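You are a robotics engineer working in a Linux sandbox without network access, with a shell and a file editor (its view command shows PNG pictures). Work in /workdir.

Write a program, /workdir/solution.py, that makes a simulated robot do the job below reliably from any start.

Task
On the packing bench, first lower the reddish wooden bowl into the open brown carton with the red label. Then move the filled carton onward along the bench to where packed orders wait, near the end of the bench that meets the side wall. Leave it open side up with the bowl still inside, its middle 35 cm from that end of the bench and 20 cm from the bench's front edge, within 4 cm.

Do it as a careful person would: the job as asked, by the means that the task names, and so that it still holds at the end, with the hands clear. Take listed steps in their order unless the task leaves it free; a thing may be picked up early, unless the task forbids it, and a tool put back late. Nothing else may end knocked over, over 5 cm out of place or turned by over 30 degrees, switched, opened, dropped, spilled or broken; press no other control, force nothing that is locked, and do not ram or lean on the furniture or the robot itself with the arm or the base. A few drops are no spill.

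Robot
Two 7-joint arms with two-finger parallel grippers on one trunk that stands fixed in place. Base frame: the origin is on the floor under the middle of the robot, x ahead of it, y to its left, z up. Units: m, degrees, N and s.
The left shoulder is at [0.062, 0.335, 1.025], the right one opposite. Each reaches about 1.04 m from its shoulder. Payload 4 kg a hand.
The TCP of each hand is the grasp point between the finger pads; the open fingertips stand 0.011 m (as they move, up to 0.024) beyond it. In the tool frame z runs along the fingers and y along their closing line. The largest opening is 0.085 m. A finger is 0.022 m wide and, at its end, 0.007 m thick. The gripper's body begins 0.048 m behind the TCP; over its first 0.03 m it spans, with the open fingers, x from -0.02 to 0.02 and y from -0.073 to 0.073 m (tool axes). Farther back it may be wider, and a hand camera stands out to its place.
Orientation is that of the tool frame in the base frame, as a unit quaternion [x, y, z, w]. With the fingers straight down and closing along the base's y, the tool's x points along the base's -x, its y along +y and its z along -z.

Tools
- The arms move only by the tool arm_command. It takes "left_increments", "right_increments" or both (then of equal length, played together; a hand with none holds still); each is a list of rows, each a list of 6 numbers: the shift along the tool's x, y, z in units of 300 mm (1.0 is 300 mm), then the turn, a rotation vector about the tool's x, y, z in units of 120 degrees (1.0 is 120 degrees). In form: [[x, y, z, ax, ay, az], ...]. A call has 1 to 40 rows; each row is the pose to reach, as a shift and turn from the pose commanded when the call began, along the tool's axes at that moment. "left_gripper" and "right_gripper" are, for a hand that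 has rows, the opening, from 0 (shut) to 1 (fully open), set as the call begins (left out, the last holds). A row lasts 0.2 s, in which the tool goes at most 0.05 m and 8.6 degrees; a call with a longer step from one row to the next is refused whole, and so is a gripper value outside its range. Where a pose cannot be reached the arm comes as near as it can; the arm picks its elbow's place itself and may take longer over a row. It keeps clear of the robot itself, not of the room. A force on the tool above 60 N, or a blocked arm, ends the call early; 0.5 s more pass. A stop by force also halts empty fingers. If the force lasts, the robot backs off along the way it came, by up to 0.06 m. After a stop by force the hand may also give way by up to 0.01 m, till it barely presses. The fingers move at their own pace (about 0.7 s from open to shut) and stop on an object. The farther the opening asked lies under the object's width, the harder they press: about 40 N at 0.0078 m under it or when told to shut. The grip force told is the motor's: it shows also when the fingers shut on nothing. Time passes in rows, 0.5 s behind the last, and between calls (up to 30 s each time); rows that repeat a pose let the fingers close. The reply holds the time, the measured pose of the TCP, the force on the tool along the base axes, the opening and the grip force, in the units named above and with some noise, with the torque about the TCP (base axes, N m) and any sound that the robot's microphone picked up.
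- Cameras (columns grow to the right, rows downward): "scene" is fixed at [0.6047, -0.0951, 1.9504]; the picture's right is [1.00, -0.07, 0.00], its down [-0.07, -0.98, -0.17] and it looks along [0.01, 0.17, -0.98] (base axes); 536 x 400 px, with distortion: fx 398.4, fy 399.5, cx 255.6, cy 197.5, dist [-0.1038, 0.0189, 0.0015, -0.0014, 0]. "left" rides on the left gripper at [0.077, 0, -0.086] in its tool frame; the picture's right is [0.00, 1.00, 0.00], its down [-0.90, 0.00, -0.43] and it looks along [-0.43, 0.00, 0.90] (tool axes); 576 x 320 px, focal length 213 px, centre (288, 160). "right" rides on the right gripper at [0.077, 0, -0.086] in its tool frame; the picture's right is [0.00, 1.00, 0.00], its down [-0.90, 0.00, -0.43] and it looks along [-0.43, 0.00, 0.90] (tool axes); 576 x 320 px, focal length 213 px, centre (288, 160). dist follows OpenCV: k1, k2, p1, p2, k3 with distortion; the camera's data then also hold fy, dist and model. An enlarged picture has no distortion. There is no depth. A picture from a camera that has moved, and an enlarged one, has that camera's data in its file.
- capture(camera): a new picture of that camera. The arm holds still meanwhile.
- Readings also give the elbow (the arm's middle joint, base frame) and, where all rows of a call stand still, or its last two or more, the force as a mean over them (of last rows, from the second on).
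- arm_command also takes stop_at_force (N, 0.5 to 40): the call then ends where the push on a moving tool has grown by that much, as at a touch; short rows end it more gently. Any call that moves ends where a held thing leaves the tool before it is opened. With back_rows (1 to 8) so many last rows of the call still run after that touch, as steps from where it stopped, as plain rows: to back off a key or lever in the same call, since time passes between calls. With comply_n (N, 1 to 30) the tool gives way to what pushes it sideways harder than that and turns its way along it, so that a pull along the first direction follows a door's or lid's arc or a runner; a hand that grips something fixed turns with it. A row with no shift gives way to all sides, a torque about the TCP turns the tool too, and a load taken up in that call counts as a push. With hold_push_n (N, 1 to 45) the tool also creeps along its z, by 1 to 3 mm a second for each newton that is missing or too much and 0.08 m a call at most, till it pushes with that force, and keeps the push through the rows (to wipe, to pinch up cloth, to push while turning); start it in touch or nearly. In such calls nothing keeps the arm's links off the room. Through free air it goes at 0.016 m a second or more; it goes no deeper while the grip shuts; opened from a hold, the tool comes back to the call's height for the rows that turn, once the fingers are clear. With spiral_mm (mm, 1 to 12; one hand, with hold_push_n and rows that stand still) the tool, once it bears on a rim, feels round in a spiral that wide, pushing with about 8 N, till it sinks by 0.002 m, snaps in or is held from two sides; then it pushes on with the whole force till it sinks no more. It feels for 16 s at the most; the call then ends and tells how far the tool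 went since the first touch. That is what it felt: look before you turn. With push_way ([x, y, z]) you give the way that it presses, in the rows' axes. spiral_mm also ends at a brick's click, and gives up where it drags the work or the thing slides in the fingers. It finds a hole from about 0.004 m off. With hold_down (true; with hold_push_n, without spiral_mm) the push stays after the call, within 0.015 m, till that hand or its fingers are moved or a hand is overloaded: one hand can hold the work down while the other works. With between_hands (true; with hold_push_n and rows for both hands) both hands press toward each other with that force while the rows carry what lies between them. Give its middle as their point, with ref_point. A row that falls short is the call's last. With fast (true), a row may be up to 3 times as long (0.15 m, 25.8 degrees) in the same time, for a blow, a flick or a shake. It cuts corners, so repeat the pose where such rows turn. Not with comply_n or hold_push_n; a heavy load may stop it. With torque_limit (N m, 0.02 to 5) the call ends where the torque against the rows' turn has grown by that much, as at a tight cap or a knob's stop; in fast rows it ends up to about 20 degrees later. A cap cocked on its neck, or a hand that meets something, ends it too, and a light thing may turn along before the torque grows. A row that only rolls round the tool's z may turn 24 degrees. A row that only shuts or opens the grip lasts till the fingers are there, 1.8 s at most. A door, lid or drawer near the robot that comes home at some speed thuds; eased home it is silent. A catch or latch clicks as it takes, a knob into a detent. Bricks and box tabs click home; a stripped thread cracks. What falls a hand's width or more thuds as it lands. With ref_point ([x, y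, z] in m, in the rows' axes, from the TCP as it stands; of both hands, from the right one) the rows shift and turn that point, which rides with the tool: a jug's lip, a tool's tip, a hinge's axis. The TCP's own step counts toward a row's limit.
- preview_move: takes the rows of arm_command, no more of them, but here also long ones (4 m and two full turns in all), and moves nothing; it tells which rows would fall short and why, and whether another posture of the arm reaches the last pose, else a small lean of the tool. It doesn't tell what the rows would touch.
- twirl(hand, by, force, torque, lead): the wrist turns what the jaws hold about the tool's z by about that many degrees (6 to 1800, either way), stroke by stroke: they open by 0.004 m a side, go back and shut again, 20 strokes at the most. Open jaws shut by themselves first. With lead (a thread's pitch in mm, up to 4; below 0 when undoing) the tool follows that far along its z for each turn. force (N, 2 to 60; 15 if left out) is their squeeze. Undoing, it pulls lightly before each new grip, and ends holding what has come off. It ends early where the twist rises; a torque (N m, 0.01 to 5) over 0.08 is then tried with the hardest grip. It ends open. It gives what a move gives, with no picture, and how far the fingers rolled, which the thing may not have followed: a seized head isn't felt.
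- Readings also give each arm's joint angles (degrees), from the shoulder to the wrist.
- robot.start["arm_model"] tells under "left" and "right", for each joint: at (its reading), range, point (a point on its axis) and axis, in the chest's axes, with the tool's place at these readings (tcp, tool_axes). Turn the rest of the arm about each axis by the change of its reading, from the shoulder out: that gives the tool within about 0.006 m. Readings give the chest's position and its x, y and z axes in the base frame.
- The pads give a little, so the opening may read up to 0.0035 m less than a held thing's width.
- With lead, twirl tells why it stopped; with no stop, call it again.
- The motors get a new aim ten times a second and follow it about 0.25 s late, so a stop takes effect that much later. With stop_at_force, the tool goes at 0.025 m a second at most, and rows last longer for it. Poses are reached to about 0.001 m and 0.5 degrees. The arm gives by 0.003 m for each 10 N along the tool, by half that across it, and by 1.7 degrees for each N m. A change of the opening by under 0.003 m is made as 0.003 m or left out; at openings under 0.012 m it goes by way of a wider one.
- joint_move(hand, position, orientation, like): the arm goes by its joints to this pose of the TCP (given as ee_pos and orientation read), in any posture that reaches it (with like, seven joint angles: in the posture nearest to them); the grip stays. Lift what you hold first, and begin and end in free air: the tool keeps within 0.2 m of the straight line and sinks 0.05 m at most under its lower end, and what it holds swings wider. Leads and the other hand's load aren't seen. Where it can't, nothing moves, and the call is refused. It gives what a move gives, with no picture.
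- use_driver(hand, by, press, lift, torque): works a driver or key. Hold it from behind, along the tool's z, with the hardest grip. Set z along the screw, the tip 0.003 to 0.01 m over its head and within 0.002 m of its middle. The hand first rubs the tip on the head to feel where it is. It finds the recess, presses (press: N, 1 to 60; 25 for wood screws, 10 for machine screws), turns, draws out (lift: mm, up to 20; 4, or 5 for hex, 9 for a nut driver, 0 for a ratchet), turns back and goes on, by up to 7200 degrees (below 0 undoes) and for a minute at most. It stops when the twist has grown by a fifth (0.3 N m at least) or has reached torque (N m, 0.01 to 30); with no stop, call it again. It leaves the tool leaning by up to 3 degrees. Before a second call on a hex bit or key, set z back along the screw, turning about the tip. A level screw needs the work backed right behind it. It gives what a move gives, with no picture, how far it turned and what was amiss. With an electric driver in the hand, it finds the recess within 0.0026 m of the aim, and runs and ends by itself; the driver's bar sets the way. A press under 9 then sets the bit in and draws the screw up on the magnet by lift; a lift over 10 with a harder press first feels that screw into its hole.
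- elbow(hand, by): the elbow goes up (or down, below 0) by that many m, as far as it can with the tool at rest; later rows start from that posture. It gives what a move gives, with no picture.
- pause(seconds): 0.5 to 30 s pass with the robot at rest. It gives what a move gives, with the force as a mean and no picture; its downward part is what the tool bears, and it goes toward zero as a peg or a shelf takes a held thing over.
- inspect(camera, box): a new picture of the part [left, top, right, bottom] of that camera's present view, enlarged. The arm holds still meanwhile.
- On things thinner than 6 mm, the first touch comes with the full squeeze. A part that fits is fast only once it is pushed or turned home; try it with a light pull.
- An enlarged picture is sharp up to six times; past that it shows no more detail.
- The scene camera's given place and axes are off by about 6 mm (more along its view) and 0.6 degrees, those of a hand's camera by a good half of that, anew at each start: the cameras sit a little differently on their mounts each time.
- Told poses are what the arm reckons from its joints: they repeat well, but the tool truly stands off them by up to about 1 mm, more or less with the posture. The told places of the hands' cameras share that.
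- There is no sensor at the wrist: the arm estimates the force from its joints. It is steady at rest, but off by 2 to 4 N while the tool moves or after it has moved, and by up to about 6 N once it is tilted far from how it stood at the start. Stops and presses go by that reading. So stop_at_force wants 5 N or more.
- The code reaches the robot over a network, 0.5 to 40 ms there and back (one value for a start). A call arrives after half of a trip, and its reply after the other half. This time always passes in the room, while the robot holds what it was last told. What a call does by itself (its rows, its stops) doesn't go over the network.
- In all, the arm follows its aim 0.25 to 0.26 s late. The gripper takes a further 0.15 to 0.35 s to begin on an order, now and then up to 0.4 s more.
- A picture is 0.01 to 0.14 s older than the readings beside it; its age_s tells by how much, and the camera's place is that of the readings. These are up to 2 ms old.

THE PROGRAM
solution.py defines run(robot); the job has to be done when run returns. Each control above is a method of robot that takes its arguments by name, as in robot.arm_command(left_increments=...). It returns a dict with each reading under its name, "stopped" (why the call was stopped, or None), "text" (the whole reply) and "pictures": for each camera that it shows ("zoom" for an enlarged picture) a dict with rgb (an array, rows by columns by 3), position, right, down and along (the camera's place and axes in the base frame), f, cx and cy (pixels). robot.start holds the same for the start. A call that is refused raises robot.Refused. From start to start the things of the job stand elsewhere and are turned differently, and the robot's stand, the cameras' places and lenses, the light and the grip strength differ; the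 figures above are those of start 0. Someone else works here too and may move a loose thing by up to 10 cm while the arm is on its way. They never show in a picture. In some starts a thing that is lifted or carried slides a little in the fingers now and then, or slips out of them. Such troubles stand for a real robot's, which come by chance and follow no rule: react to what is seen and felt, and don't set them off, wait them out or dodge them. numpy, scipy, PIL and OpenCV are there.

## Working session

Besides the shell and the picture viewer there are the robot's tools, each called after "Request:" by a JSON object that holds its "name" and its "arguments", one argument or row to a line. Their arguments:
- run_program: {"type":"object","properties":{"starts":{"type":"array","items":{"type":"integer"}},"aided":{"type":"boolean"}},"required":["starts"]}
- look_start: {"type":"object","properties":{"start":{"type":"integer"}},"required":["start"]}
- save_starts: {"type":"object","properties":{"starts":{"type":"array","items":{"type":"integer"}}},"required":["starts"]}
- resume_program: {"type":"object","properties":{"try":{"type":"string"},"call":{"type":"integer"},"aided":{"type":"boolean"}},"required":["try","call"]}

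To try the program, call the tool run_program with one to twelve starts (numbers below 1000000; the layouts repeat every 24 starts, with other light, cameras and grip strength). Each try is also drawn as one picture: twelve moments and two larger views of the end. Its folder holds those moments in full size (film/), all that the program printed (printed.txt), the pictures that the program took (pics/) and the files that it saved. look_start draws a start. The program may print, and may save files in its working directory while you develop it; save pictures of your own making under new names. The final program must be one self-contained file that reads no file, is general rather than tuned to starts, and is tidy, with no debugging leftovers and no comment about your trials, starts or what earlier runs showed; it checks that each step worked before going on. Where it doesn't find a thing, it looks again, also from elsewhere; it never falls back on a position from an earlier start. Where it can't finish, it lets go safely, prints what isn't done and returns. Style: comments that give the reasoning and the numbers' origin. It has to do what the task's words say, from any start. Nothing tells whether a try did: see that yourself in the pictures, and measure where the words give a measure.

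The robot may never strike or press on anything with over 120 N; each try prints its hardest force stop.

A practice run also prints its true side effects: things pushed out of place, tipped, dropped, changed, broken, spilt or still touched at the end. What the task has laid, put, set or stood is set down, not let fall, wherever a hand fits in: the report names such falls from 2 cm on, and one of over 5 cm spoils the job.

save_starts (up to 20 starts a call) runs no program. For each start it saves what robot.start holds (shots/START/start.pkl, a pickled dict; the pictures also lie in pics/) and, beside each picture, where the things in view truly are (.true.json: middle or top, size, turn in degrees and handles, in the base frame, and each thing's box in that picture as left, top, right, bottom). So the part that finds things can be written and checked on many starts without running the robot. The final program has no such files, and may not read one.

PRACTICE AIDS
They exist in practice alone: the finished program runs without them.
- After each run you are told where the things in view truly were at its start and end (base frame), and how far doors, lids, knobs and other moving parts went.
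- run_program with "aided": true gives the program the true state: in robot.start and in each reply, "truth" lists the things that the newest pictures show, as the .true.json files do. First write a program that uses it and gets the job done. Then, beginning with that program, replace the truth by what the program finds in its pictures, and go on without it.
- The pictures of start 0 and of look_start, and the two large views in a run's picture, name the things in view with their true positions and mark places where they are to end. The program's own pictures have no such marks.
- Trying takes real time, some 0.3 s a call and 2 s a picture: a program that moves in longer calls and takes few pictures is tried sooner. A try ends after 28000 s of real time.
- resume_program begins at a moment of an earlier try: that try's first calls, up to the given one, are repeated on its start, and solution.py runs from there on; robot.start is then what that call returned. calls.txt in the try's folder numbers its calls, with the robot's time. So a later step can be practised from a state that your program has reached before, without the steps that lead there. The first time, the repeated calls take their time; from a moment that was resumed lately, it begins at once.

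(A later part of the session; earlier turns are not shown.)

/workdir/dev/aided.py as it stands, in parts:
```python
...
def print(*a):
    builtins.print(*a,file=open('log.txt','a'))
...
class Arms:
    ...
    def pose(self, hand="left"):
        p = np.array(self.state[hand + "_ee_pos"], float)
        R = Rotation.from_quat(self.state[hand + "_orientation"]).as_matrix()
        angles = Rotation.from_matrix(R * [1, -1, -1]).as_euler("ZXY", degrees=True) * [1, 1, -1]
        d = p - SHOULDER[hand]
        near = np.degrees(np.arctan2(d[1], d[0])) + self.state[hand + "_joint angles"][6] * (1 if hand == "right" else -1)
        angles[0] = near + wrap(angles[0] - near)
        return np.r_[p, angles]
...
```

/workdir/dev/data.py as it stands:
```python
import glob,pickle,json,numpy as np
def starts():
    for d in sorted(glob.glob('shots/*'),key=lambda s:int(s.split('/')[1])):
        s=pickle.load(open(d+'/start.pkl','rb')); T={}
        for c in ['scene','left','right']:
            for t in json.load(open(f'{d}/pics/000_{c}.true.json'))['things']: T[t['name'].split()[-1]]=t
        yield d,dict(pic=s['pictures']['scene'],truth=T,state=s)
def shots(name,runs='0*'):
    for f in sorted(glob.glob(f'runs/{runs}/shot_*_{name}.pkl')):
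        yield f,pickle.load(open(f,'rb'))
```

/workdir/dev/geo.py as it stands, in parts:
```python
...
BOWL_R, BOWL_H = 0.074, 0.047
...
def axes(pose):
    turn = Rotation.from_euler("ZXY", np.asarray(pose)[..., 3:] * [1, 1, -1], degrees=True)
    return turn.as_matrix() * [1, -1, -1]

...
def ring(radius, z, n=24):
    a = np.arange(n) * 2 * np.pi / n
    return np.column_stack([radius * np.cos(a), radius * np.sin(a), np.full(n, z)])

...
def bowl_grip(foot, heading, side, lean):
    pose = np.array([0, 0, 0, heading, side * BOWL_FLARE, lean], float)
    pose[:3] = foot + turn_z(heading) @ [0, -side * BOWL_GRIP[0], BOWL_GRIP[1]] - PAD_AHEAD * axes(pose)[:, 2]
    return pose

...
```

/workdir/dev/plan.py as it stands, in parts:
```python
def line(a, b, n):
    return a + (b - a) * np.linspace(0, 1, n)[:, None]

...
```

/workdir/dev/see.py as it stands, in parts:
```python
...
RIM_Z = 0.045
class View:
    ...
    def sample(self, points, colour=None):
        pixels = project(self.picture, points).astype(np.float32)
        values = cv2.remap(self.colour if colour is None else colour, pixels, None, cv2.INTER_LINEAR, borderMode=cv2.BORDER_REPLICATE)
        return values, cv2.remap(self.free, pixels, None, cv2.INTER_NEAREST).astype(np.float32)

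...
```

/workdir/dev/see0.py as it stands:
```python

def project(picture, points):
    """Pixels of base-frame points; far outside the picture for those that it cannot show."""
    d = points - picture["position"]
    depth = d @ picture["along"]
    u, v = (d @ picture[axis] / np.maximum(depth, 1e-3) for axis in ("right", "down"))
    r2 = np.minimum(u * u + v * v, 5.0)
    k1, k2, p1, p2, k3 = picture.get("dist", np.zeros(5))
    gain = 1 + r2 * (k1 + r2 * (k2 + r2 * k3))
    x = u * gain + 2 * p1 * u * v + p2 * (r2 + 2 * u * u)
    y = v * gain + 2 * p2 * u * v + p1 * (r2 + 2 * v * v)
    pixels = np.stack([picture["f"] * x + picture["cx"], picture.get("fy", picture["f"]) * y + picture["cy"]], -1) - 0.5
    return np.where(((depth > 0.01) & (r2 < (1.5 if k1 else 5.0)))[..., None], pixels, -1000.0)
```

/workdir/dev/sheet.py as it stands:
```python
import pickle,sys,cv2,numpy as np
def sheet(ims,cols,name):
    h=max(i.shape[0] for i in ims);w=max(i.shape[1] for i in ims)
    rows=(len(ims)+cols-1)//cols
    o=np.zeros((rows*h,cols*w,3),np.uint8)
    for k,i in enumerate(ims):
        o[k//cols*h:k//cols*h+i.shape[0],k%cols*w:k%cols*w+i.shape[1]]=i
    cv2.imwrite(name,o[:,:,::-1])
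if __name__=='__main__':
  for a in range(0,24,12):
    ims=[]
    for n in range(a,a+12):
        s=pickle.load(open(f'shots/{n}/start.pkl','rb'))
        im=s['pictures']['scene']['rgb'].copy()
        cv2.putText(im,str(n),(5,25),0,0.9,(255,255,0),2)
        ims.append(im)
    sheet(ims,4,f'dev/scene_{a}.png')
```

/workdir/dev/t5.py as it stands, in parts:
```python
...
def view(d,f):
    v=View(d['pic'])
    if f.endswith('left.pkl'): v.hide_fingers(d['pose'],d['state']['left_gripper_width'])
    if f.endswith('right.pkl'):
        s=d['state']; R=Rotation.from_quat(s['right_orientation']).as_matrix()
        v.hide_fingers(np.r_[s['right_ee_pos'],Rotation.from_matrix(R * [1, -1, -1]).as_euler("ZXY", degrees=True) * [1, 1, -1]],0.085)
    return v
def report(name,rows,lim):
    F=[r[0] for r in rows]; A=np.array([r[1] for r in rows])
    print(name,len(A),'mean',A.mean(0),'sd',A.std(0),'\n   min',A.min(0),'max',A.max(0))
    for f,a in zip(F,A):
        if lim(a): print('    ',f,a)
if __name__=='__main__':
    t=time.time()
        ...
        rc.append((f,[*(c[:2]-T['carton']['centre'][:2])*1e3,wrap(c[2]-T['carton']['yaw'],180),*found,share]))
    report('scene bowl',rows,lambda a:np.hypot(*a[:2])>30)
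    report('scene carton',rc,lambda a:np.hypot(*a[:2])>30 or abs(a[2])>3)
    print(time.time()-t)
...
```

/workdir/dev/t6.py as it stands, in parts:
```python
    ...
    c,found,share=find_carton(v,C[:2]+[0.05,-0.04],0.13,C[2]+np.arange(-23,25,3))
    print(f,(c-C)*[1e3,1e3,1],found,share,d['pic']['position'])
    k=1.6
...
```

```bash
cd /workdir && cat > dev/t8.py <<'EOF'
import sys; sys.path.insert(0,'dev')
exec(open('dev/geo.py').read()+open('dev/plan.py').read())
import json,glob
np.set_printoptions(precision=3,suppress=True,linewidth=200)
for n in range(24):
    T={}
    for c in ['scene','left','right']:
        for t in json.load(open(f'shots/{n}/pics/000_{c}.true.json'))['things']: T[t['name']]=t
    if n==0: print(json.dumps(T)[:2500])
    g=lambda k:next((t for nm,t in T.items() if nm.endswith(k)),None)
    if g('bench') is None: continue
    top=np.array(g('bench')['top'][:2]); org=top-[0.3,0.68]
    b=np.array(g('bowl')['centre']); c=g('carton')
    print(n,'org',org,'bowl',b[:2],'d',np.linalg.norm(b[:2]-[0.06,0.33]).round(3),'carton rel',np.array(c['centre'][:2])-org,round(c['yaw']),[(nm.split()[-1],(np.array(t.get('centre',t.get('top'))[:2])-org).round(2).tolist(),t.get('yaw')) for nm,t in T.items() if not nm.endswith(('bowl','carton','bench'))])
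EOF
python3 dev/t8.py; grep -h "fingers 0 " runs/0*/log.txt | awk '{print $(NF-1), $NF}' | sort -n | tr '\n' ';'; cat runs/010_start14/log.txt | cut -c1-260 | head -30; ls runs/010_start14
```

```text
{"finished cherry bowl": {"name": "finished cherry bowl", "centre": [0.879, -0.013, 0.904], "size": [0.15, 0.146, 0.047], "yaw": 164.0, "tilt": 0, "foot_top_z": [0.88, 0.927], "box": [298, 282, 355, 320]}, "shipping carton": {"name": "shipping carton", "centre": [0.708, 0.275, 0.935], "size": [0.26, 0.2, 0.11], "yaw": -95.0, "tilt": 0, "foot_top_z": [0.88, 0.99], "box": [383, 213, 572, 314]}, "packing bench": {"name": "packing bench", "top": [0.88, 0.13, 0.88], "size": [1.32, 0.56], "yaw": -90.0}}
0 org [ 0.58 -0.55] bowl [ 0.879 -0.013] d 0.888 carton rel [0.128 0.825] -95 []
1 org [ 0.58 -0.55] bowl [ 0.899 -0.076] d 0.932 carton rel [0.272 0.706] 177 []
2 org [ 0.58 -0.55] bowl [ 0.82 -0.06] d 0.854 carton rel [0.229 0.865] 16 []
3 org [ 0.53 -0.55] bowl [0.767 0.003] d 0.779 carton rel [0.187 0.847] -176 []
4 org [ 0.58 -0.5 ] bowl [0.849 0.016] d 0.849 carton rel [0.223 0.829] 131 []
5 org [ 0.53 -0.6 ] bowl [ 0.686 -0.052] d 0.733 carton rel [0.194 0.808] -168 []
6 org [ 0.58 -0.5 ] bowl [0.871 0.038] d 0.862 carton rel [0.144 0.804] 160 []
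7 org [ 0.58 -0.55] bowl [ 0.857 -0.037] d 0.877 carton rel [0.137 0.824] 90 []
8 org [ 0.58 -0.55] bowl [ 0.793 -0.038] d 0.82 carton rel [0.176 0.768] 65 []
9 org [ 0.58 -0.55] bowl [ 0.796 -0.025] d 0.817 carton rel [0.158 0.811] 165 []
10 org [ 0.58 -0.55] bowl [0.764 0.007] d 0.775 carton rel [0.23  0.835] 65 []
11 org [ 0.53 -0.6 ] bowl [ 0.845 -0.05 ] d 0.872 carton rel [0.149 0.83 ] -110 []
12 org [ 0.58 -0.55] bowl [ 0.896 -0.075] d 0.929 carton rel [0.214 0.771] -143 []
13 org [ 0.58 -0.6 ] bowl [ 0.785 -0.028] d 0.809 carton rel [0.266 0.857] 136 []
14 org [ 0.63 -0.55] bowl [ 0.801 -0.067] d 0.841 carton rel [0.277 0.821] -123 []
15 org [ 0.53 -0.5 ] bowl [0.739 0.043] d 0.737 carton rel [0.248 0.869] -101 []
16 org [ 0.58 -0.5 ] bowl [0.789 0.115] d 0.76 carton rel [0.267 0.852] 6 []
17 org [ 0.63 -0.55] bowl [ 0.83  -0.078] d 0.871 carton rel [0.105 0.766] 112 []
18 org [ 0.58 -0.55] bowl [ 0.698 -0.032] d 0.734 carton rel [0.279 0.821] 29 []
19 org [ 0.58 -0.55] bowl [ 0.859 -0.077] d 0.897 carton rel [0.246 0.786] 62 []
21 org [ 0.58 -0.55] bowl [ 0.766 -0.073] d 0.813 carton rel [0.101 0.704] 2 []
22 org [ 0.58 -0.6 ] bowl [ 0.764 -0.123] d 0.837 carton rel [0.258 0.845] -14 []
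23 org [ 0.58 -0.5 ] bowl [ 0.702 -0.023] d 0.733 carton rel [0.164 0.842] -24 []
0.0 23.9;0.0039 19.6;0.0039 19.6;0.0039 37.4;0.0039 38.5;0.004 18.7;0.004 30.6;0.004 30.9;0.004 32.7;0.0041 26.7;0.0041 31.5;0.0042 26.6;0.0071 41.6;0.0072 34.1;0.0075 23.3;0.0076 33.6;0.0076 41.3;0.008 21.6;0.0082 35.3;0.0083 36.0;0.0085 23.1;0.0095 29.7;move right [ 0.67 -0.27  1.15  0.    0.   17.  ] err [ 0.0007  0.0003  0.0013 -0.      0.      0.0219] None [24.1, 33.0, 40.7, 49.2, -23.3, 86.7, 6.3] [-1.2, 2.7, -0.4] [-0.42, -0.09, -0.22] 0.0853 0.1
shot bench right {'bowl': ([0.801, -0.067, 0.904], 160.0, 0), 'carton': ([0.907, 0.271, 0.935], -123.0, 0)}
move right [ 0.4  -0.33  1.17  0.    0.   20.  ] err [-0.0012  0.     -0.0013 -0.0924  0.1332  0.5071] None [47.1, -15.8, 32.8, 98.4, 13.6, 75.1, -15.0] [0.8, -0.2, 0.6] [0.07, 0.15, 0.05] 0.0853 0.2
plan 4.104195446853429 1 44 21
move left [  0.7071  -0.1157   1.0721 -30.      21.      44.    ] err [-0.0012 -0.0002  0.0006 -0.166  -0.097   0.2034] None [51.6, 41.2, 16.4, 61.1, 21.3, 39.0, -16.2] [1.2, -1.4, 1.2] [-0.06, 0.26, -0.08] 0.0452 0.1
shot high left {'bowl': ([0.801, -0.067, 0.904], 160.0, 0), 'carton': ([0.907, 0.271, 0.935], -123.0, 0)}
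move left [  0.7071  -0.1157   0.9721 -30.      21.      44.    ] err [-0.0007 -0.0001  0.0003  0.2236 -0.1317  0.239 ] None [54.9, 46.8, 21.8, 70.6, 23.8, 25.8, -25.1] [3.8, 0.3, 3.9] [-0.08, 0.94, -0.24] 0.0452 0.0
shot hover left {'bowl': ([0.801, -0.067, 0.904], 160.0, 0), 'carton': ([0.907, 0.271, 0.935], -123.0, 0)}
move left [  0.7582  -0.1244   0.9251 -30.      21.      44.    ] err [ 0.0001 -0.0003 -0.0008  0.0179  0.2251 -0.4976] None [49.3, 55.8, 18.6, 59.7, 22.2, 27.0, -22.2] [1.2, 0.1, 1.8] [-0.17, 0.29, -0.11] 0.0452 0.0
fingers 0 None [2.5, 0.3, 3.3] [-0.03, 0.19, -0.18] 0.0095 29.7
shot gripped left {'bowl': ([0.8, -0.068, 0.904], 161.0, 1), 'carton': ([0.907, 0.271, 0.935], -123.0, 0)}
move left [  0.7582  -0.1244   1.0651 -30.      21.      44.    ] err [ 0.0004  0.0006 -0.0304  0.2197 -0.0968 -0.0405] stopped in row 6 (left hand): the held thing left the tool; the commanded pose is now the measured one [46.5, 49.7, 13.5, 50.7, 20.2, 40.3, 
shot lifted left {'bowl': ([0.801, -0.065, 0.904], 159.0, 0), 'carton': ([0.907, 0.271, 0.935], -123.0, 0)}
move left [  0.9027   0.2393   1.0994 -12.       0.      44.    ] err [-0.0011  0.0005  0.      0.1962  0.1787 -0.1163] None [2.6, 49.7, -5.1, 35.9, -1.4, 50.9, 7.9] [0.3, 1.3, 3.2] [-0.24, 0.37, -0.27] 0.0 24.8
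shot above left {'bowl': ([0.801, -0.065, 0.904], 159.0, 0), 'carton': ([0.907, 0.271, 0.935], -123.0, 0)}
shot above scene {'bowl': ([0.801, -0.065, 0.904], 159.0, 0), 'carton': ([0.907, 0.271, 0.935], -123.0, 0)}
move left [  0.9083   0.2389   0.9594 -12.       0.      44.    ] err [ 0.0006 -0.0015  0.011  -0.4103 -0.0414  0.2067] stopped in row 15 (left hand): the force on the tool changed by as much as was asked; the commanded pose now lies on the row's line, as far 
shot down left {'bowl': ([0.801, -0.065, 0.904], 159.0, 0), 'carton': ([0.99, 0.274, 0.935], -122.0, 0)}
fingers 0.024 None [1.5, 0.5, 4.1] [-0.04, 0.43, -0.17] 0.0241 0.2
shot released left {'bowl': ([0.801, -0.065, 0.904], 159.0, 0), 'carton': ([0.983, 0.273, 0.935], -121.0, 0)}
move left [  0.9027   0.2393   1.0994 -12.       0.      44.    ] err [ 0.0005 -0.0014 -0.0012  0.0617 -0.1228  0.065 ] None [2.6, 49.9, -5.4, 35.9, -1.6, 50.5, 8.0] [1.4, -1.9, 3.2] [0.19, 0.44, 0.11] 0.0241 0.1
move left [ 0.7603  0.2868  1.1495 -3.5338  0.     25.    ] err [ 0.0001  0.0003  0.0008  0.3398 -0.1114  0.0732] None [3.1, 39.3, -1.0, 36.0, 0.7, 79.6, -0.4] [1.6, -0.7, 3.4] [0.04, 0.47, 0.02] 0.0853 0.1
shot look left {'bowl': ([0.801, -0.065, 0.904], 159.0, 0), 'carton': ([0.983, 0.273, 0.935], -121.0, 0)}
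shot look scene {'bowl': ([0.801, -0.065, 0.904], 159.0, 0), 'carton': ([0.983, 0.273, 0.935], -121.0, 0)}
move left [  0.8341   0.2132   1.036  -31.       0.      42.    ] err [-0.0009 -0.0005 -0.0005 -0.2151 -0.0409  0.1121] None [-7.8, 44.9, -19.6, 58.4, -8.6, 41.0, 34.1] [2.0, -0.8, 1.5] [-0.1, 0.33, -0.18] 0.0503 0.1
shot chover left {'bowl': ([0.801, -0.065, 0.904], 159.0, 0), 'carton': ([0.983, 0.273, 0.935], -121.0, 0)}
move left [  0.8742   0.189    0.984  -31.       0.      42.    ] err [-0.0006 -0.     -0.0006 -0.1907 -0.064  -0.3686] None [-3.5, 53.4, -17.6, 49.9, -7.3, 40.7, 32.7] [0.6, -1.1, 0.8] [-0.15, 0.04, 0.01] 0.0503 0.1
fingers 0 None [0.9, -0.8, 0.9] [-0.05, 0.12, -0.03] 0.0041 26.7
shot cgripped left {'bowl': ([0.801, -0.065, 0.904], 159.0, 0), 'carton': ([0.983, 0.273, 0.935], -121.0, 0)}
move left [  0.7032  -0.2529   0.984  -46.       0.      42.    ] err [ 0.0002  0.0005 -0.0002 -0.0949  0.158  -0.0369] None [39.4, 56.6, -4.7, 41.4, 0.5, 40.3, 5.4] [1.6, -0.5, 2.9] [0.12, 0.37, -0.13] 0.0041 26.5
calls.txt
film
film.png
log.txt
pics
printed.txt
shot_00_bench_right.pkl
shot_01_high_left.pkl
shot_02_hover_left.pkl
shot_03_gripped_left.pkl
shot_04_lifted_left.pkl
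shot_05_above_left.pkl
shot_06_above_scene.pkl
shot_07_down_left.pkl
shot_08_released_left.pkl
shot_09_look_left.pkl
shot_10_look_scene.pkl
shot_11_chover_left.pkl
shot_12_cgripped_left.pkl
shot_13_slid_left.pkl
shot_14_final_left.pkl
shot_15_final_scene.pkl
solution.py
```

```bash
cd /workdir && for r in 009_start7 010_start18 010_start24 010_start23; do echo $r; grep "^shot" runs/$r/log.txt | cut -c1-140 | head -7; done; python3 - <<'EOF'
import sys; sys.path.insert(0,'dev')
import pickle,cv2
from sheet import sheet
ims=[]
for r in ['009_start1','010_start14','009_start5','010_start22']:
    import glob
    for n in ['look','final']:
        f=glob.glob(f'runs/{r}/shot_*_{n}_scene.pkl')[0]
        im=pickle.load(open(f,'rb'))['pic']['rgb'].copy(); cv2.putText(im,r+n,(5,20),0,0.6,(255,255,0),2); ims.append(im)
sheet(ims,4,'dev/a.png')
EOF
```

```text
009_start7
010_start18
shot bench right {'bowl': ([0.698, -0.032, 0.904], 99.0, 0), 'carton': ([0.859, 0.271, 0.935], 29.0, 0)}
shot high left {'bowl': ([0.698, -0.032, 0.904], 99.0, 0), 'carton': ([0.859, 0.271, 0.935], 29.0, 0)}
shot hover left {'bowl': ([0.727, -0.089, 0.904], 99.0, 0), 'carton': ([0.859, 0.271, 0.935], 29.0, 0)}
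shot high left {'bowl': ([0.743, -0.12, 0.904], 99.0, 0), 'carton': ([0.859, 0.271, 0.935], 29.0, 0)}
shot hover left {'bowl': ([0.743, -0.12, 0.904], 99.0, 0), 'carton': ([0.859, 0.271, 0.935], 29.0, 0)}
shot high left {'bowl': ([0.743, -0.12, 0.904], 99.0, 0), 'carton': ([0.859, 0.271, 0.935], 29.0, 0)}
shot hover left {'bowl': ([0.743, -0.12, 0.904], 99.0, 0), 'carton': ([0.859, 0.271, 0.935], 29.0, 0)}
010_start24
shot bench right {'bowl': ([0.879, -0.013, 0.904], 164.0, 0), 'carton': ([0.708, 0.275, 0.935], -95.0, 0)}
shot high left {'bowl': ([0.879, -0.013, 0.904], 164.0, 0), 'carton': ([0.708, 0.275, 0.935], -95.0, 0)}
shot hover left {'bowl': ([0.868, 0.01, 0.904], 164.0, 0), 'carton': ([0.708, 0.275, 0.935], -95.0, 0)}
shot high left {'bowl': ([0.844, 0.058, 0.904], 165.0, 0), 'carton': ([0.708, 0.275, 0.935], -95.0, 0)}
shot hover left {'bowl': ([0.844, 0.058, 0.904], 165.0, 0), 'carton': ([0.708, 0.275, 0.935], -95.0, 0)}
shot high left {'bowl': ([0.844, 0.058, 0.904], 165.0, 0), 'carton': ([0.708, 0.275, 0.935], -95.0, 0)}
shot hover left {'bowl': ([0.844, 0.058, 0.904], 165.0, 0), 'carton': ([0.708, 0.275, 0.935], -95.0, 0)}
010_start23
shot bench right {'bowl': ([0.702, -0.023, 0.904], 165.0, 0), 'carton': ([0.744, 0.342, 0.935], -24.0, 0)}
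shot high left {'bowl': ([0.702, -0.023, 0.904], 165.0, 0), 'carton': ([0.744, 0.342, 0.935], -24.0, 0)}
shot hover left {'bowl': ([0.702, -0.023, 0.904], 165.0, 0), 'carton': ([0.744, 0.342, 0.935], -24.0, 0)}
shot gripped left {'bowl': ([0.703, -0.022, 0.904], 166.0, 0), 'carton': ([0.744, 0.342, 0.935], -24.0, 0)}
shot lifted left {'bowl': ([0.694, 0.013, 0.907], -178.0, 3), 'carton': ([0.744, 0.342, 0.935], -24.0, 0)}
shot above left {'bowl': ([0.694, 0.015, 0.904], -178.0, 0), 'carton': ([0.744, 0.342, 0.935], -24.0, 0)}
shot above scene {'bowl': ([0.694, 0.015, 0.904], -178.0, 0), 'carton': ([0.744, 0.342, 0.935], -24.0, 0)}grep: runs/009_start7/log.txt: No such file or directory
```

View /workdir/dev/a.png

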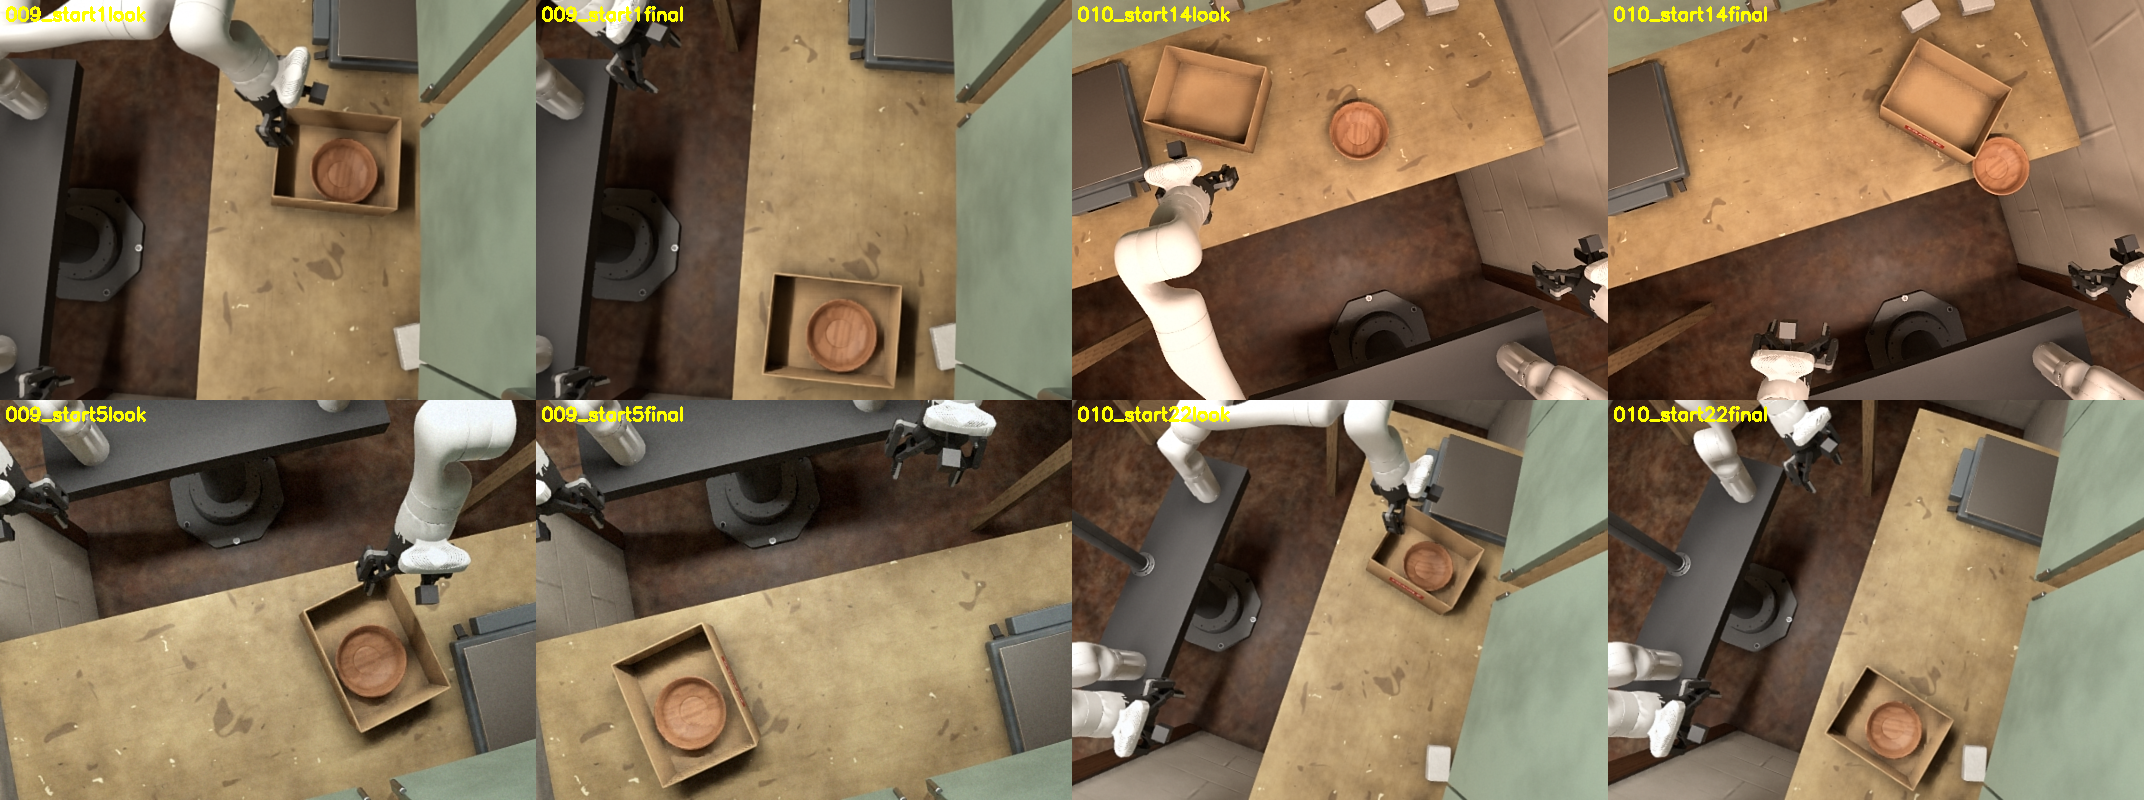

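```bash
cd /workdir && cat > dev/t9.py <<'EOF'
import sys; sys.path.insert(0,'dev')
from t5 import *
def fit_rim(view, centre, frame, spans, freedom):
    spokes = ring(1.0, 0.0, 90)
    start=centre.copy(); F0=frame.copy(); x=np.zeros(5)
    def unpack(x):
        return start + F0 @ x[:3], F0 @ Rotation.from_rotvec(np.r_[x[3:], 0]).as_matrix()
    for span in spans:
        radii = BOWL_R + np.arange(-span - 0.003, span + 0.0031, 0.0005)
        values, free = view.sample(centre + radii[None, :, None] * (spokes @ frame.T)[:, None])
        red = cv2.blur(values[..., 1], (5, 1))
        fall = (red[:, :-12] - red[:, 12:]) * free[:, :-12] * free[:, 12:]
        peak = cv2.blur(fall, (5, 1)).argmax(1)
        good = fall[np.arange(len(peak)), peak] > 0.04
        shown = free[:, len(radii) // 2] > 0
        if good.sum() < 15:
            return centre, frame, 0, 0,x
        rays = centre + radii[peak + 6, None] * (spokes @ frame.T) - view.picture["position"]
        rays = rays[good]
        def misfit(x):
            c, F = unpack(x)
            eye = view.picture["position"] - c
            hits = eye - rays * ((eye @ F[:, 2]) / (rays @ F[:, 2]))[:, None]
            e=np.linalg.norm(hits, axis=1) - BOWL_R
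            return np.r_[np.sign(e)*0.0015*np.sqrt(np.log1p((e/0.0015)**2)), x * 0.004/np.array(freedom)]
        fit = least_squares(misfit, x); x=fit.x
        centre, frame = unpack(x)
    on_rim = (np.abs(fit.fun[:-5]) < 0.0019).sum()
    return centre, frame, on_rim / len(spokes), on_rim / max(shown.sum(), 1),x
if __name__=='__main__':
  for fz in (1e-4,0.005,0.02):
    for name in ['high_left','hover_left','gripped_left','look_left']:
        rows=[]
        for f,d in shots(name):
            T=d['truth']
            if 'bowl' not in T or ('hover' in f and ('start18' in f or 'start24' in f or 'start7' in f)) or 'start14' in f: continue
            B=np.array(T['bowl']['centre'])
            c,F,arc,share,x=fit_rim(view(d,f),B+[0.003,-0.003,RIM_Z-0.024],np.eye(3),(0.014,0.006),[1,1,fz,1e-4,1e-4])
            rows.append((f,[*(c[:2]-B[:2])*1e3,x[2]*1e3,arc,share]))
        report('bowl %g '%fz+name,rows,lambda a:np.hypot(*a[:2])>9)
  for name in ['gripped_left','lifted_left','above_left']:
        rows=[]
        for f,d in shots(name):
            T=d['truth']; p=d['pose']
            if 'bowl' not in T or d['state']['left_gripper_width']<0.003: continue
            B=np.array(T['bowl']['centre']); side=1 if (axes(p).T@(B-p[:3]))[1]<0 else -1
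            g=bowl_grip(np.zeros(3),0,side,round(p[5])); R=axes(p)@axes(g).T
            rim=p[:3]+R@(np.array([0,0,RIM_Z])-g[:3])
            c,F,arc,share,x=fit_rim(view(d,f),rim,R,(0.02,0.012,0.006),[0.02,0.02,0.02,0.3,0.3])
            mid=c-F[:,2]*(RIM_Z-0.024); nom=rim-R[:,2]*(RIM_Z-0.024)
            rows.append((f,[*(mid-B)*1e3,np.degrees(np.arccos(F[2,2]))-T['bowl']['tilt'],*(nom-B)*1e3,np.degrees(np.arccos(R[2,2]))-T['bowl']['tilt'],arc,share]))
        report('held '+name,rows,lambda a:name=='above_left')
EOF
python3 dev/t9.py
```

```text
bowl 0.0001 high_left 30 mean [ 1.19 -0.27  0.    0.77  0.91] sd [2.98 2.82 0.   0.11 0.13] 
   min [-4.36 -5.1  -0.01  0.58  0.66] max [7.38 6.03 0.01 0.9  1.01]
bowl 0.0001 hover_left 20 mean [ 0.9  -0.41  0.    0.68  0.84] sd [4.   2.42 0.01 0.13 0.17] 
   min [-6.52 -4.15 -0.01  0.43  0.53] max [10.    5.75  0.01  0.83  1.  ]
     runs/010_start19/shot_02_hover_left.pkl [10.   -0.92  0.01  0.54  0.7 ]
bowl 0.0001 gripped_left 23 mean [2.46 0.15 0.   0.49 0.82] sd [5.85 2.8  0.   0.1  0.14] 
   min [-9.44 -8.33 -0.    0.32  0.54] max [13.16  5.56  0.01  0.81  1.  ]
     runs/009_start3/shot_03_gripped_left.pkl [12.91  1.24  0.01  0.43  0.71]
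     runs/009_start9/shot_03_gripped_left.pkl [ 6.17 -8.33  0.01  0.32  0.54]
     runs/010_start19/shot_03_gripped_left.pkl [13.16  2.47  0.01  0.4   0.68]
     runs/010_start21/shot_03_gripped_left.pkl [-9.44 -0.5  -0.    0.44  0.8 ]
     runs/010_start22/shot_03_gripped_left.pkl [9.8  1.37 0.01 0.4  0.68]
     runs/010_start24/shot_07_gripped_left.pkl [13.06  1.81  0.01  0.33  0.55]
bowl 0.0001 look_left 23 mean [0.81 0.61 0.   0.85 0.86] sd [3.17 3.   0.   0.14 0.12] 
   min [-3.67 -5.96 -0.01  0.4   0.58] max [8.16 6.35 0.01 1.   1.  ]
bowl 0.005 high_left 30 mean [-0.37 -0.06  2.96  0.84  0.99] sd [2.31 2.82 3.05 0.06 0.02] 
   min [-4.45 -4.73 -2.72  0.68  0.89] max [4.55 6.53 8.12 0.93 1.01]
bowl 0.005 hover_left 20 mean [-0.77 -0.07  2.11  0.8   0.98] sd [2.19 2.59 3.64 0.04 0.02] 
   min [-4.22 -3.47 -5.06  0.76  0.92] max [3.83 6.39 8.89 0.92 1.  ]
bowl 0.005 gripped_left 23 mean [-1.37  0.27  3.07  0.56  0.96] sd [2.38 2.93 3.44 0.08 0.03] 
   min [-6.   -3.03 -4.53  0.51  0.88] max [3.06 9.4  8.63 0.93 1.  ]
     runs/010_start13/shot_03_gripped_left.pkl [-2.74  9.4   2.51  0.51  0.96]
bowl 0.005 look_left 23 mean [0.   1.17 2.8  0.91 0.92] sd [2.5  3.24 3.38 0.11 0.08] 
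   min [-4.06 -5.82 -3.87  0.49  0.72] max [5.01 6.87 7.87 1.   1.  ]
bowl 0.02 high_left 30 mean [-0.6  -0.07  3.38  0.84  0.99] sd [2.33 2.89 3.47 0.06 0.02] 
   min [-4.85 -4.65 -3.31  0.68  0.94] max [4.62 6.63 9.04 0.94 1.01]
bowl 0.02 hover_left 20 mean [-0.93 -0.03  2.29  0.8   0.99] sd [2.28 2.64 3.91 0.04 0.02] 
   min [-4.59 -3.45 -5.4   0.76  0.94] max [4.06 6.45 9.44 0.96 1.  ]
bowl 0.02 gripped_left 23 mean [-1.89  0.42  3.52  0.57  0.96] sd [2.32 3.54 3.85 0.09 0.02] 
   min [-6.49 -3.41 -5.11  0.5   0.91] max [ 1.39 10.69  9.87  0.98  1.  ]
     runs/010_start13/shot_03_gripped_left.pkl [-3.19 10.69  3.34  0.5   0.94]
bowl 0.02 look_left 23 mean [-0.29  1.66  3.84  0.91  0.92] sd [2.54 4.29 4.68 0.11 0.08] 
   min [-5.74 -5.73 -4.58  0.49  0.73] max [ 4.58 13.37 12.56  1.    1.  ]
     runs/010_start17/shot_09_look_left.pkl [-5.74 13.37 12.56  0.49  0.73]
     runs/010_start23/shot_09_look_left.pkl [-3.63 11.04 10.03  0.81  0.81]
held gripped_left 23 mean [ 0.54  0.29  1.16  1.1   0.6   0.64  0.57 -0.03  0.56  0.96] sd [2.1  3.05 3.22 0.74 1.13 1.39 0.59 0.6  0.02 0.02] 
   min [-3.4  -2.82 -4.64 -0.46 -2.15 -3.15 -0.72 -1.95  0.49  0.92] max [ 5.53 11.46  7.65  2.65  2.79  3.22  1.48  0.47  0.59  1.  ]
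held lifted_left 21 mean [ 0.84 -0.11  1.33 -0.18  0.65  0.96  1.84 -0.95  0.56  0.97] sd [1.98 2.39 3.42 0.69 1.05 1.5  1.01 0.64 0.02 0.03] 
   min [-2.38 -3.6  -4.64 -1.34 -1.98 -3.57 -0.11 -2.7   0.51  0.85] max [4.22 5.54 7.73 1.23 2.68 3.1  3.38 0.14 0.59 1.  ]
held above_left 21 mean [ 1.66  0.88  0.42 -0.73  0.06  1.28  1.99 -0.82  0.55  0.95] sd [2.57 2.64 4.58 1.1  1.38 2.16 2.1  0.65 0.02 0.03] 
   min [-1.67 -5.94 -6.52 -3.12 -2.58 -4.96 -0.8  -2.    0.51  0.9 ] max [6.31 4.7  9.99 2.14 3.59 4.37 9.77 0.25 0.58 1.  ]
     runs/008_start0/shot_05_above_left.pkl [ 5.1   4.44 -3.63 -1.46  0.23  2.64  0.37 -0.38  0.57  0.93]
     runs/009_start1/shot_05_above_left.pkl [ 2.89 -1.56 -1.65  0.25 -1.84  4.37  4.56 -1.97  0.51  0.92]
     runs/009_start10/shot_05_above_left.pkl [-1.06 -2.47  5.58  2.14 -0.   -0.4   9.77 -1.01  0.57  1.  ]
     runs/009_start11/shot_05_above_left.pkl [ 4.51  1.52 -2.19 -3.12 -1.27  2.36  1.23 -1.63  0.58  0.96]
     runs/009_start12/shot_05_above_left.pkl [ 3.18  1.3  -2.1  -2.35 -0.83  2.52  3.03 -1.03  0.57  0.98]
     runs/009_start2/shot_05_above_left.pkl [-0.17  1.54  0.34  0.07  1.36  1.46  1.2  -0.1   0.54  0.98]
     runs/009_start3/shot_05_above_left.pkl [ 5.78  0.5   5.25 -0.48 -0.02  3.84  0.57  0.25  0.57  0.96]
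     runs/009_start4/shot_05_above_left.pkl [ 4.59 -5.94 -6.52 -1.62 -0.14 -1.41  0.51 -0.22  0.54  0.94]
     runs/009_start5/shot_05_above_left.pkl [ 2.78  3.71 -3.9  -0.62  0.37  2.26  1.9  -0.05  0.54  0.91]
     runs/009_start6/shot_05_above_left.pkl [-0.44 -1.02  9.99 -0.07  0.73  1.68  1.23 -1.07  0.56  0.98]
     runs/009_start7/shot_09_above_left.pkl [ 0.77  4.7  -2.55 -0.16  0.79  3.94  3.03 -2.    0.52  0.92]
     runs/009_start8/shot_05_above_left.pkl [-0.37 -1.42 -3.36 -0.11 -0.02  1.64  0.88 -0.76  0.56  0.94]
     runs/009_start9/shot_05_above_left.pkl [-0.06 -0.22  6.33 -0.5  -2.11 -4.96  1.66 -0.9   0.57  1.  ]
     runs/010_start13/shot_05_above_left.pkl [ 0.51  2.25 -1.54 -1.38 -0.91 -2.28  3.1  -1.18  0.53  0.94]
     runs/010_start15/shot_05_above_left.pkl [-1.67  1.47 -1.65 -0.42 -0.1   1.34  2.12 -1.02  0.52  0.9 ]
     runs/010_start16/shot_05_above_left.pkl [-0.77  3.61 -1.82 -0.49  0.08  2.7  -0.8  -0.04  0.57  0.98]
     runs/010_start18/shot_09_above_left.pkl [-0.71  0.77  2.63 -2.41  3.59  2.32  1.23 -1.27  0.51  0.94]
     runs/010_start19/shot_05_above_left.pkl [ 6.31  4.4  -0.02 -1.17  0.47  2.08  0.27 -0.24  0.53  0.94]
     runs/010_start21/shot_05_above_left.pkl [-1.24 -2.22 -4.6   0.08  1.96  0.09  1.41 -1.04  0.56  0.98]
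     runs/010_start22/shot_05_above_left.pkl [ 0.21  0.11  9.15 -0.28  1.49 -0.29  2.69 -1.6   0.57  0.98]
     runs/010_start24/shot_09_above_left.pkl [ 4.68  2.93  5.04 -1.26 -2.58  1.05  1.81 -0.07  0.57  0.94]
```

```bash
cd /workdir && cat > solution.py <<'EOF'
"""Lower the wooden bowl into the carton, then move the carton to where packed orders wait.

The right hand's camera finds the bench's corner at the side wall, from which the carton's
place is measured. The bowl and the carton are both wider than the jaws open, so the left
hand pinches each by its wall: it sets the bowl on the carton's floor, and then slides the
carton, whose weight stays on the bench. The cameras and the fingers check every step, and a
step that fails is begun again from a new look.

A place is (x, y, yaw) on the bench. A pose is (x, y, z, heading, tilt, lean) of the TCP:
with the angles at 0 the fingers point down and the camera is on their +x side; heading turns
the hand about the vertical, tilt swings the fingers along their closing line and lean swings
them toward the camera's side. Units are m, degrees and N, in the base frame.
"""
from collections import Counter

import cv2
import numpy as np
from scipy.optimize import least_squares
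from scipy.spatial.transform import Rotation

# Measured sizes of the bench, the carton and the bowl.
BENCH_Z = 0.88
BENCH_SIZE = np.array([0.60, 1.36])
CARTON_HALF = np.array([0.13, 0.10])
CARTON_TOP = BENCH_Z + 0.11
CARD = 0.004                        # thickness of the carton's walls and floor
BOWL_RADIUS, BOWL_RIM = 0.074, 0.045
BOWL_PROFILE = [(0.033, 0.0), (0.058, 0.014), (0.066, 0.024), (0.075, 0.046)]  # radius, height
BOWL_WALL = (0.068, 0.037)          # radius and height of the middle of its straight upper wall
BOWL_FLARE = 21.0                   # slope of that wall from the vertical

# The task: 20 cm from the front edge, 35 cm from the end. Of its 4 cm of tolerance, 2.5 cm
# are left for the errors of the two cameras that measure the corner and the carton.
GOAL = np.array([0.20, 0.35])
GOAL_TOLERANCE = 0.015

# The robot, from its description and its arm model.
SHOULDER = {"left": np.array([0.06, 0.33, 1.025]), "right": np.array([0.06, -0.33, 1.025])}
UPPER_ARM, FOREARM, HAND_LENGTH = 0.421, 0.314, 0.31
REACH = 0.724                       # shoulder to wrist, with the elbow still 20 degrees bent
EASY_REACH = 0.70                   # for poses in free air, where nothing calls for more
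HAND_CAMERA = np.array([0.077, 0.0, -0.086])
FULLY_OPEN = 0.085
SHIFT_UNIT, TURN_UNIT = 0.3, 120.0

# Openings. The walls are 4 and 7 mm thick, so under 2 mm nothing is held.
EMPTY = 0.002
ROUND_WALL = 0.045                  # 19 mm to spare on each side, three times the cameras' error
RELEASED = 0.024                    # frees the bowl and keeps the knuckles off the carton

# Lengths of a row of 0.2 s, of at most 0.05 m: gentler with a load, and gentler still near contact.
FREE_STEP, CARRY_STEP, SLIDE_STEP, TOUCH_STEP = 0.035, 0.025, 0.015, 0.01
TOUCH_FORCE = 8.0                   # twice the error of the force reading in motion

STRAY = 0.14                        # a loose thing may be moved by 10 cm; this much is searched
SAME_PLACE = 0.02                   # two views of a thing at rest differ by less than this
ATTEMPTS = 8


class Unfinished(Exception):
    """The job cannot go on; the text says why."""


# ---------------------------------------------------------------------------- geometry

def turn_z(angle):
    c, s = np.cos(np.radians(angle)), np.sin(np.radians(angle))
    return np.array([[c, -s, 0], [s, c, 0], [0, 0, 1.0]])


def wrap(angle, period=360.0):
    return (angle + period / 2) % period - period / 2


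def apart(a, b):
    """Distance between two places or poses, seen from above."""
    return np.linalg.norm(a[:2] - b[:2])


def beside(place, offset):
    """The place that lies at this offset in another's axes."""
    return place + turn_z(place[2]) @ [*offset, 0]


def local(points, place):
    """Points in a place's axes; the heights stay."""
    return (points - [*place[:2], 0]) @ turn_z(place[2])


def axes(poses):
    """The tool's axes as columns."""
    turn = Rotation.from_euler("ZXY", poses[..., 3:] * [1, 1, -1], degrees=True)
    return turn.as_matrix() * [1, -1, -1]


def placed(points, poses):
    """Points given in the tool's axes, in the base frame."""
    return points @ np.swapaxes(axes(poses), -1, -2) + poses[..., None, :3]


def shifted(pose, shift):
    return pose + np.r_[shift, 0, 0, 0]


def backed(grip):
    """Drawn back along the fingers, till their tips are some 4 cm clear of what they gripped."""
    return shifted(grip, -0.07 * axes(grip)[:, 2])


def carried(pose, old, new):
    """The pose that is to a thing at its new place what this one is to it at the old."""
    turn = wrap(new[2] - old[2], 180)
    lever = turn_z(turn)[:2, :2] @ (pose[:2] - old[:2])
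    return np.r_[new[:2] + lever, pose[2], pose[3] + turn, pose[4:]]


def bearing(point, hand):
    dx, dy = point[:2] - SHOULDER[hand][:2]
    return np.degrees(np.arctan2(dy, dx))


def facing(pose, hand):
    """The same pose with its heading counted from the arm's direction, as the wrist rolls."""
    ahead = bearing(pose, hand)
    return np.r_[pose[:3], ahead + wrap(pose[3] - ahead), pose[4:]]


def wrist(poses, hand):
    return poses[..., :3] - HAND_LENGTH * axes(poses)[..., 2] - SHOULDER[hand]


def pulled_in(poses, hand):
    """The poses drawn toward the shoulder at their height, until they are easy to reach.

    That also keeps the raised hand in front of the wall cabinets over the bench's back half.
    """
    w = wrist(poses, hand)
    out = np.linalg.norm(w[..., :2], axis=-1)
    excess = np.maximum(out - np.sqrt(np.maximum(EASY_REACH ** 2 - w[..., 2] ** 2, 0)), 0)
    poses = poses.copy()
    poses[..., :2] -= w[..., :2] * (excess / out)[..., None]
    return poses


def ring(radius, z, count):
    angles = np.arange(count) * 2 * np.pi / count
    return np.column_stack([radius * np.cos(angles), radius * np.sin(angles), np.full(count, z)])


def bar(start, end, half):
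    """Points about 1 cm apart on the edges of a box of these half sizes, swept along a line."""
    signs = np.array([[i, j, k] for i in (-1, 1) for j in (-1, 1) for k in (-1, 1)])
    count = int(np.linalg.norm(np.subtract(end, start)) / 0.012) + 2
    return (np.linspace(start, end, count)[:, None] + np.unique(signs * half, axis=0)).reshape(-1, 3)


def fingertip(opening):
    """How far the tips stand beyond the TCP: they swing on links of 57 mm as the jaws open."""
    return np.sqrt(0.057 ** 2 - (opening / 2 - 0.005) ** 2) - 0.032


def hand_points(opening):
    """The hand's outline in the tool's axes, from its description and its shape in the pictures."""
    tip, half = fingertip(opening), opening / 2
    parts = [bar((0, -0.045, -0.085), (0, 0.045, -0.085), (0.02, 0, 0)),            # palm
             bar((-0.052, -0.02, -0.101), (-0.052, 0.02, -0.101), (0, 0, 0.019)),   # its back
             bar((0.068, 0, -0.092), (0.101, 0, -0.092), (0, 0.013, 0.01))]         # camera
    parts += [ring(0.043, z, 16) for z in np.linspace(-0.10, -0.18, 5)]             # wrist
    for s in (-1, 1):
        pad, joint = s * (half + 0.005), (0, s * (half + 0.031), tip - 0.048)
        knuckle = (0, s * (0.063 + 0.2 * opening), -0.066 - 0.2 * opening)
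        parts += [bar((0, pad, tip), (0, pad, tip - 0.037), (0.011, 0.005, 0)),
                  bar(joint, knuckle, (0.015, 0, 0.005))]
    return np.vstack(parts)


def finger_parts(opening):
    """Convex parts that cover the fingers where the hand's own camera sees them."""
    tip, half = fingertip(opening), opening / 2
    parts = [bar((0, -0.045, -0.06), (0, 0.045, -0.06), (0.02, 0, 0.008))]
    for s in (-1, 1):
        pad, joint = s * (half + 0.007), (0, s * (half + 0.017), tip - 0.05)
        parts += [bar((0, pad, tip), (0, pad, tip - 0.04), (0.011, 0.008, 0)),
                  np.vstack([bar(joint, joint, (0.019, 0.017, 0.008)),
                             bar((0, s * 0.006, -0.07), (0, s * 0.07, -0.072), (0.018, 0, 0.005))])]
    return parts


HAND_NARROW, HAND_WIDE = hand_points(RELEASED), hand_points(ROUND_WALL)
BOWL_POINTS = np.vstack([ring(radius, z - BOWL_RIM, 32) for radius, z in BOWL_PROFILE])


def rim_centre(bowl):
    return np.r_[bowl[:2], BENCH_Z + BOWL_RIM]


class Load:
    """The bowl in a hand: its rim's centre and axes and its outline, all in the tool's axes."""

    def __init__(self, pose, centre, frame=np.eye(3)):
        self.centre, self.frame = (centre - pose[:3]) @ axes(pose), axes(pose).T @ frame
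        self.points = self.centre + BOWL_POINTS @ self.frame.T

    def slant(self, pose):
        """The bowl's angle from upright, with the hand at this pose."""
        return np.degrees(np.arccos(min(axes(pose)[2] @ self.frame[:, 2], 1)))

    def at_height(self, pose, z):
        """The pose raised or lowered till the bowl's lowest point is at z."""
        return shifted(pose, [0, 0, z - placed(self.points, pose)[:, 2].min()])

    def over_carton(self, pose, hand):
        """The pose raised till the bowl passes 3 cm over the carton's walls."""
        return pulled_in(self.at_height(pose, CARTON_TOP + 0.03), hand)


def wall_gap(points, carton):
    """The least distance from these points to the carton's walls."""
    q = local(points, carton)
    d = np.abs(q[..., :2]) - (CARTON_HALF - CARD / 2)
    sideways = np.linalg.norm(np.maximum(d, 0), axis=-1) + np.minimum(d.max(-1), 0)
    return np.hypot(sideways, np.maximum(q[..., 2] - CARTON_TOP, 0)).min() - CARD / 2


def is_packed(bowl, carton):
    """Whether the bowl lies within the walls, give or take the cameras' error."""
    return (np.abs(local(bowl, carton)[:2]) < CARTON_HALF - BOWL_RADIUS + SAME_PLACE).all()


# ---------------------------------------------------------------------------- seeing

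class View:
    """A picture that is read at points in space, with a mask for what hides the bench."""

    def __init__(self, picture):
        self.picture = picture
        # Steps in log colour do not depend on the light's strength or cast. The channels are
        # brightness, redness and yellowness. Bench and cardboard have a ln(R/G) of about 0.55
        # times their ln(G/B); with that taken off, the bowl is about 0.1 redder than either.
        smooth = cv2.GaussianBlur(picture["rgb"].astype(np.float32), (0, 0), 0.6)
        r, g, b = np.moveaxis(np.log(smooth + 6), -1, 0)
        self.colour = np.dstack([g, (r - g) - 0.55 * (g - b), g - b])
        self.free = np.ones(g.shape, np.uint8)

    def project(self, points):
        """Pixels by OpenCV's lens model; far outside for points behind or beside the lens."""
        camera = self.picture
        d = points - camera["position"]
        depth = d @ camera["along"]
        u, v = (d @ camera[axis] / np.maximum(depth, 1e-3) for axis in ("right", "down"))
        k1, k2, p1, p2, k3 = camera.get("dist", np.zeros(5))
        widest = 1.5 if k1 else 5.0     # past the picture's corners, where the model folds back
        r2 = np.minimum(u * u + v * v, widest)
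        gain = 1 + r2 * (k1 + r2 * (k2 + r2 * k3))
        x = camera["f"] * (u * gain + 2 * p1 * u * v + p2 * (r2 + 2 * u * u))
        y = camera.get("fy", camera["f"]) * (v * gain + 2 * p2 * u * v + p1 * (r2 + 2 * v * v))
        pixels = np.stack([x + camera["cx"], y + camera["cy"]], -1) - 0.5
        return np.where(((depth > 0.01) & (r2 < widest))[..., None], pixels, -1000.0)

    def hide(self, points, margin):
        """Leave out what lies behind these points, and a margin of pixels around them."""
        pixels = self.project(points)
        hull = cv2.convexHull(np.round(pixels[pixels[:, 0] > -1000]).astype(np.int32))
        cv2.fillConvexPoly(self.free, hull, 0)
        cv2.polylines(self.free, [hull], True, 0, 2 * margin)

    def pixel_size(self, z):
        return (self.picture["position"][2] - z) / self.picture["f"]

    def sample(self, points, blur=0.0):
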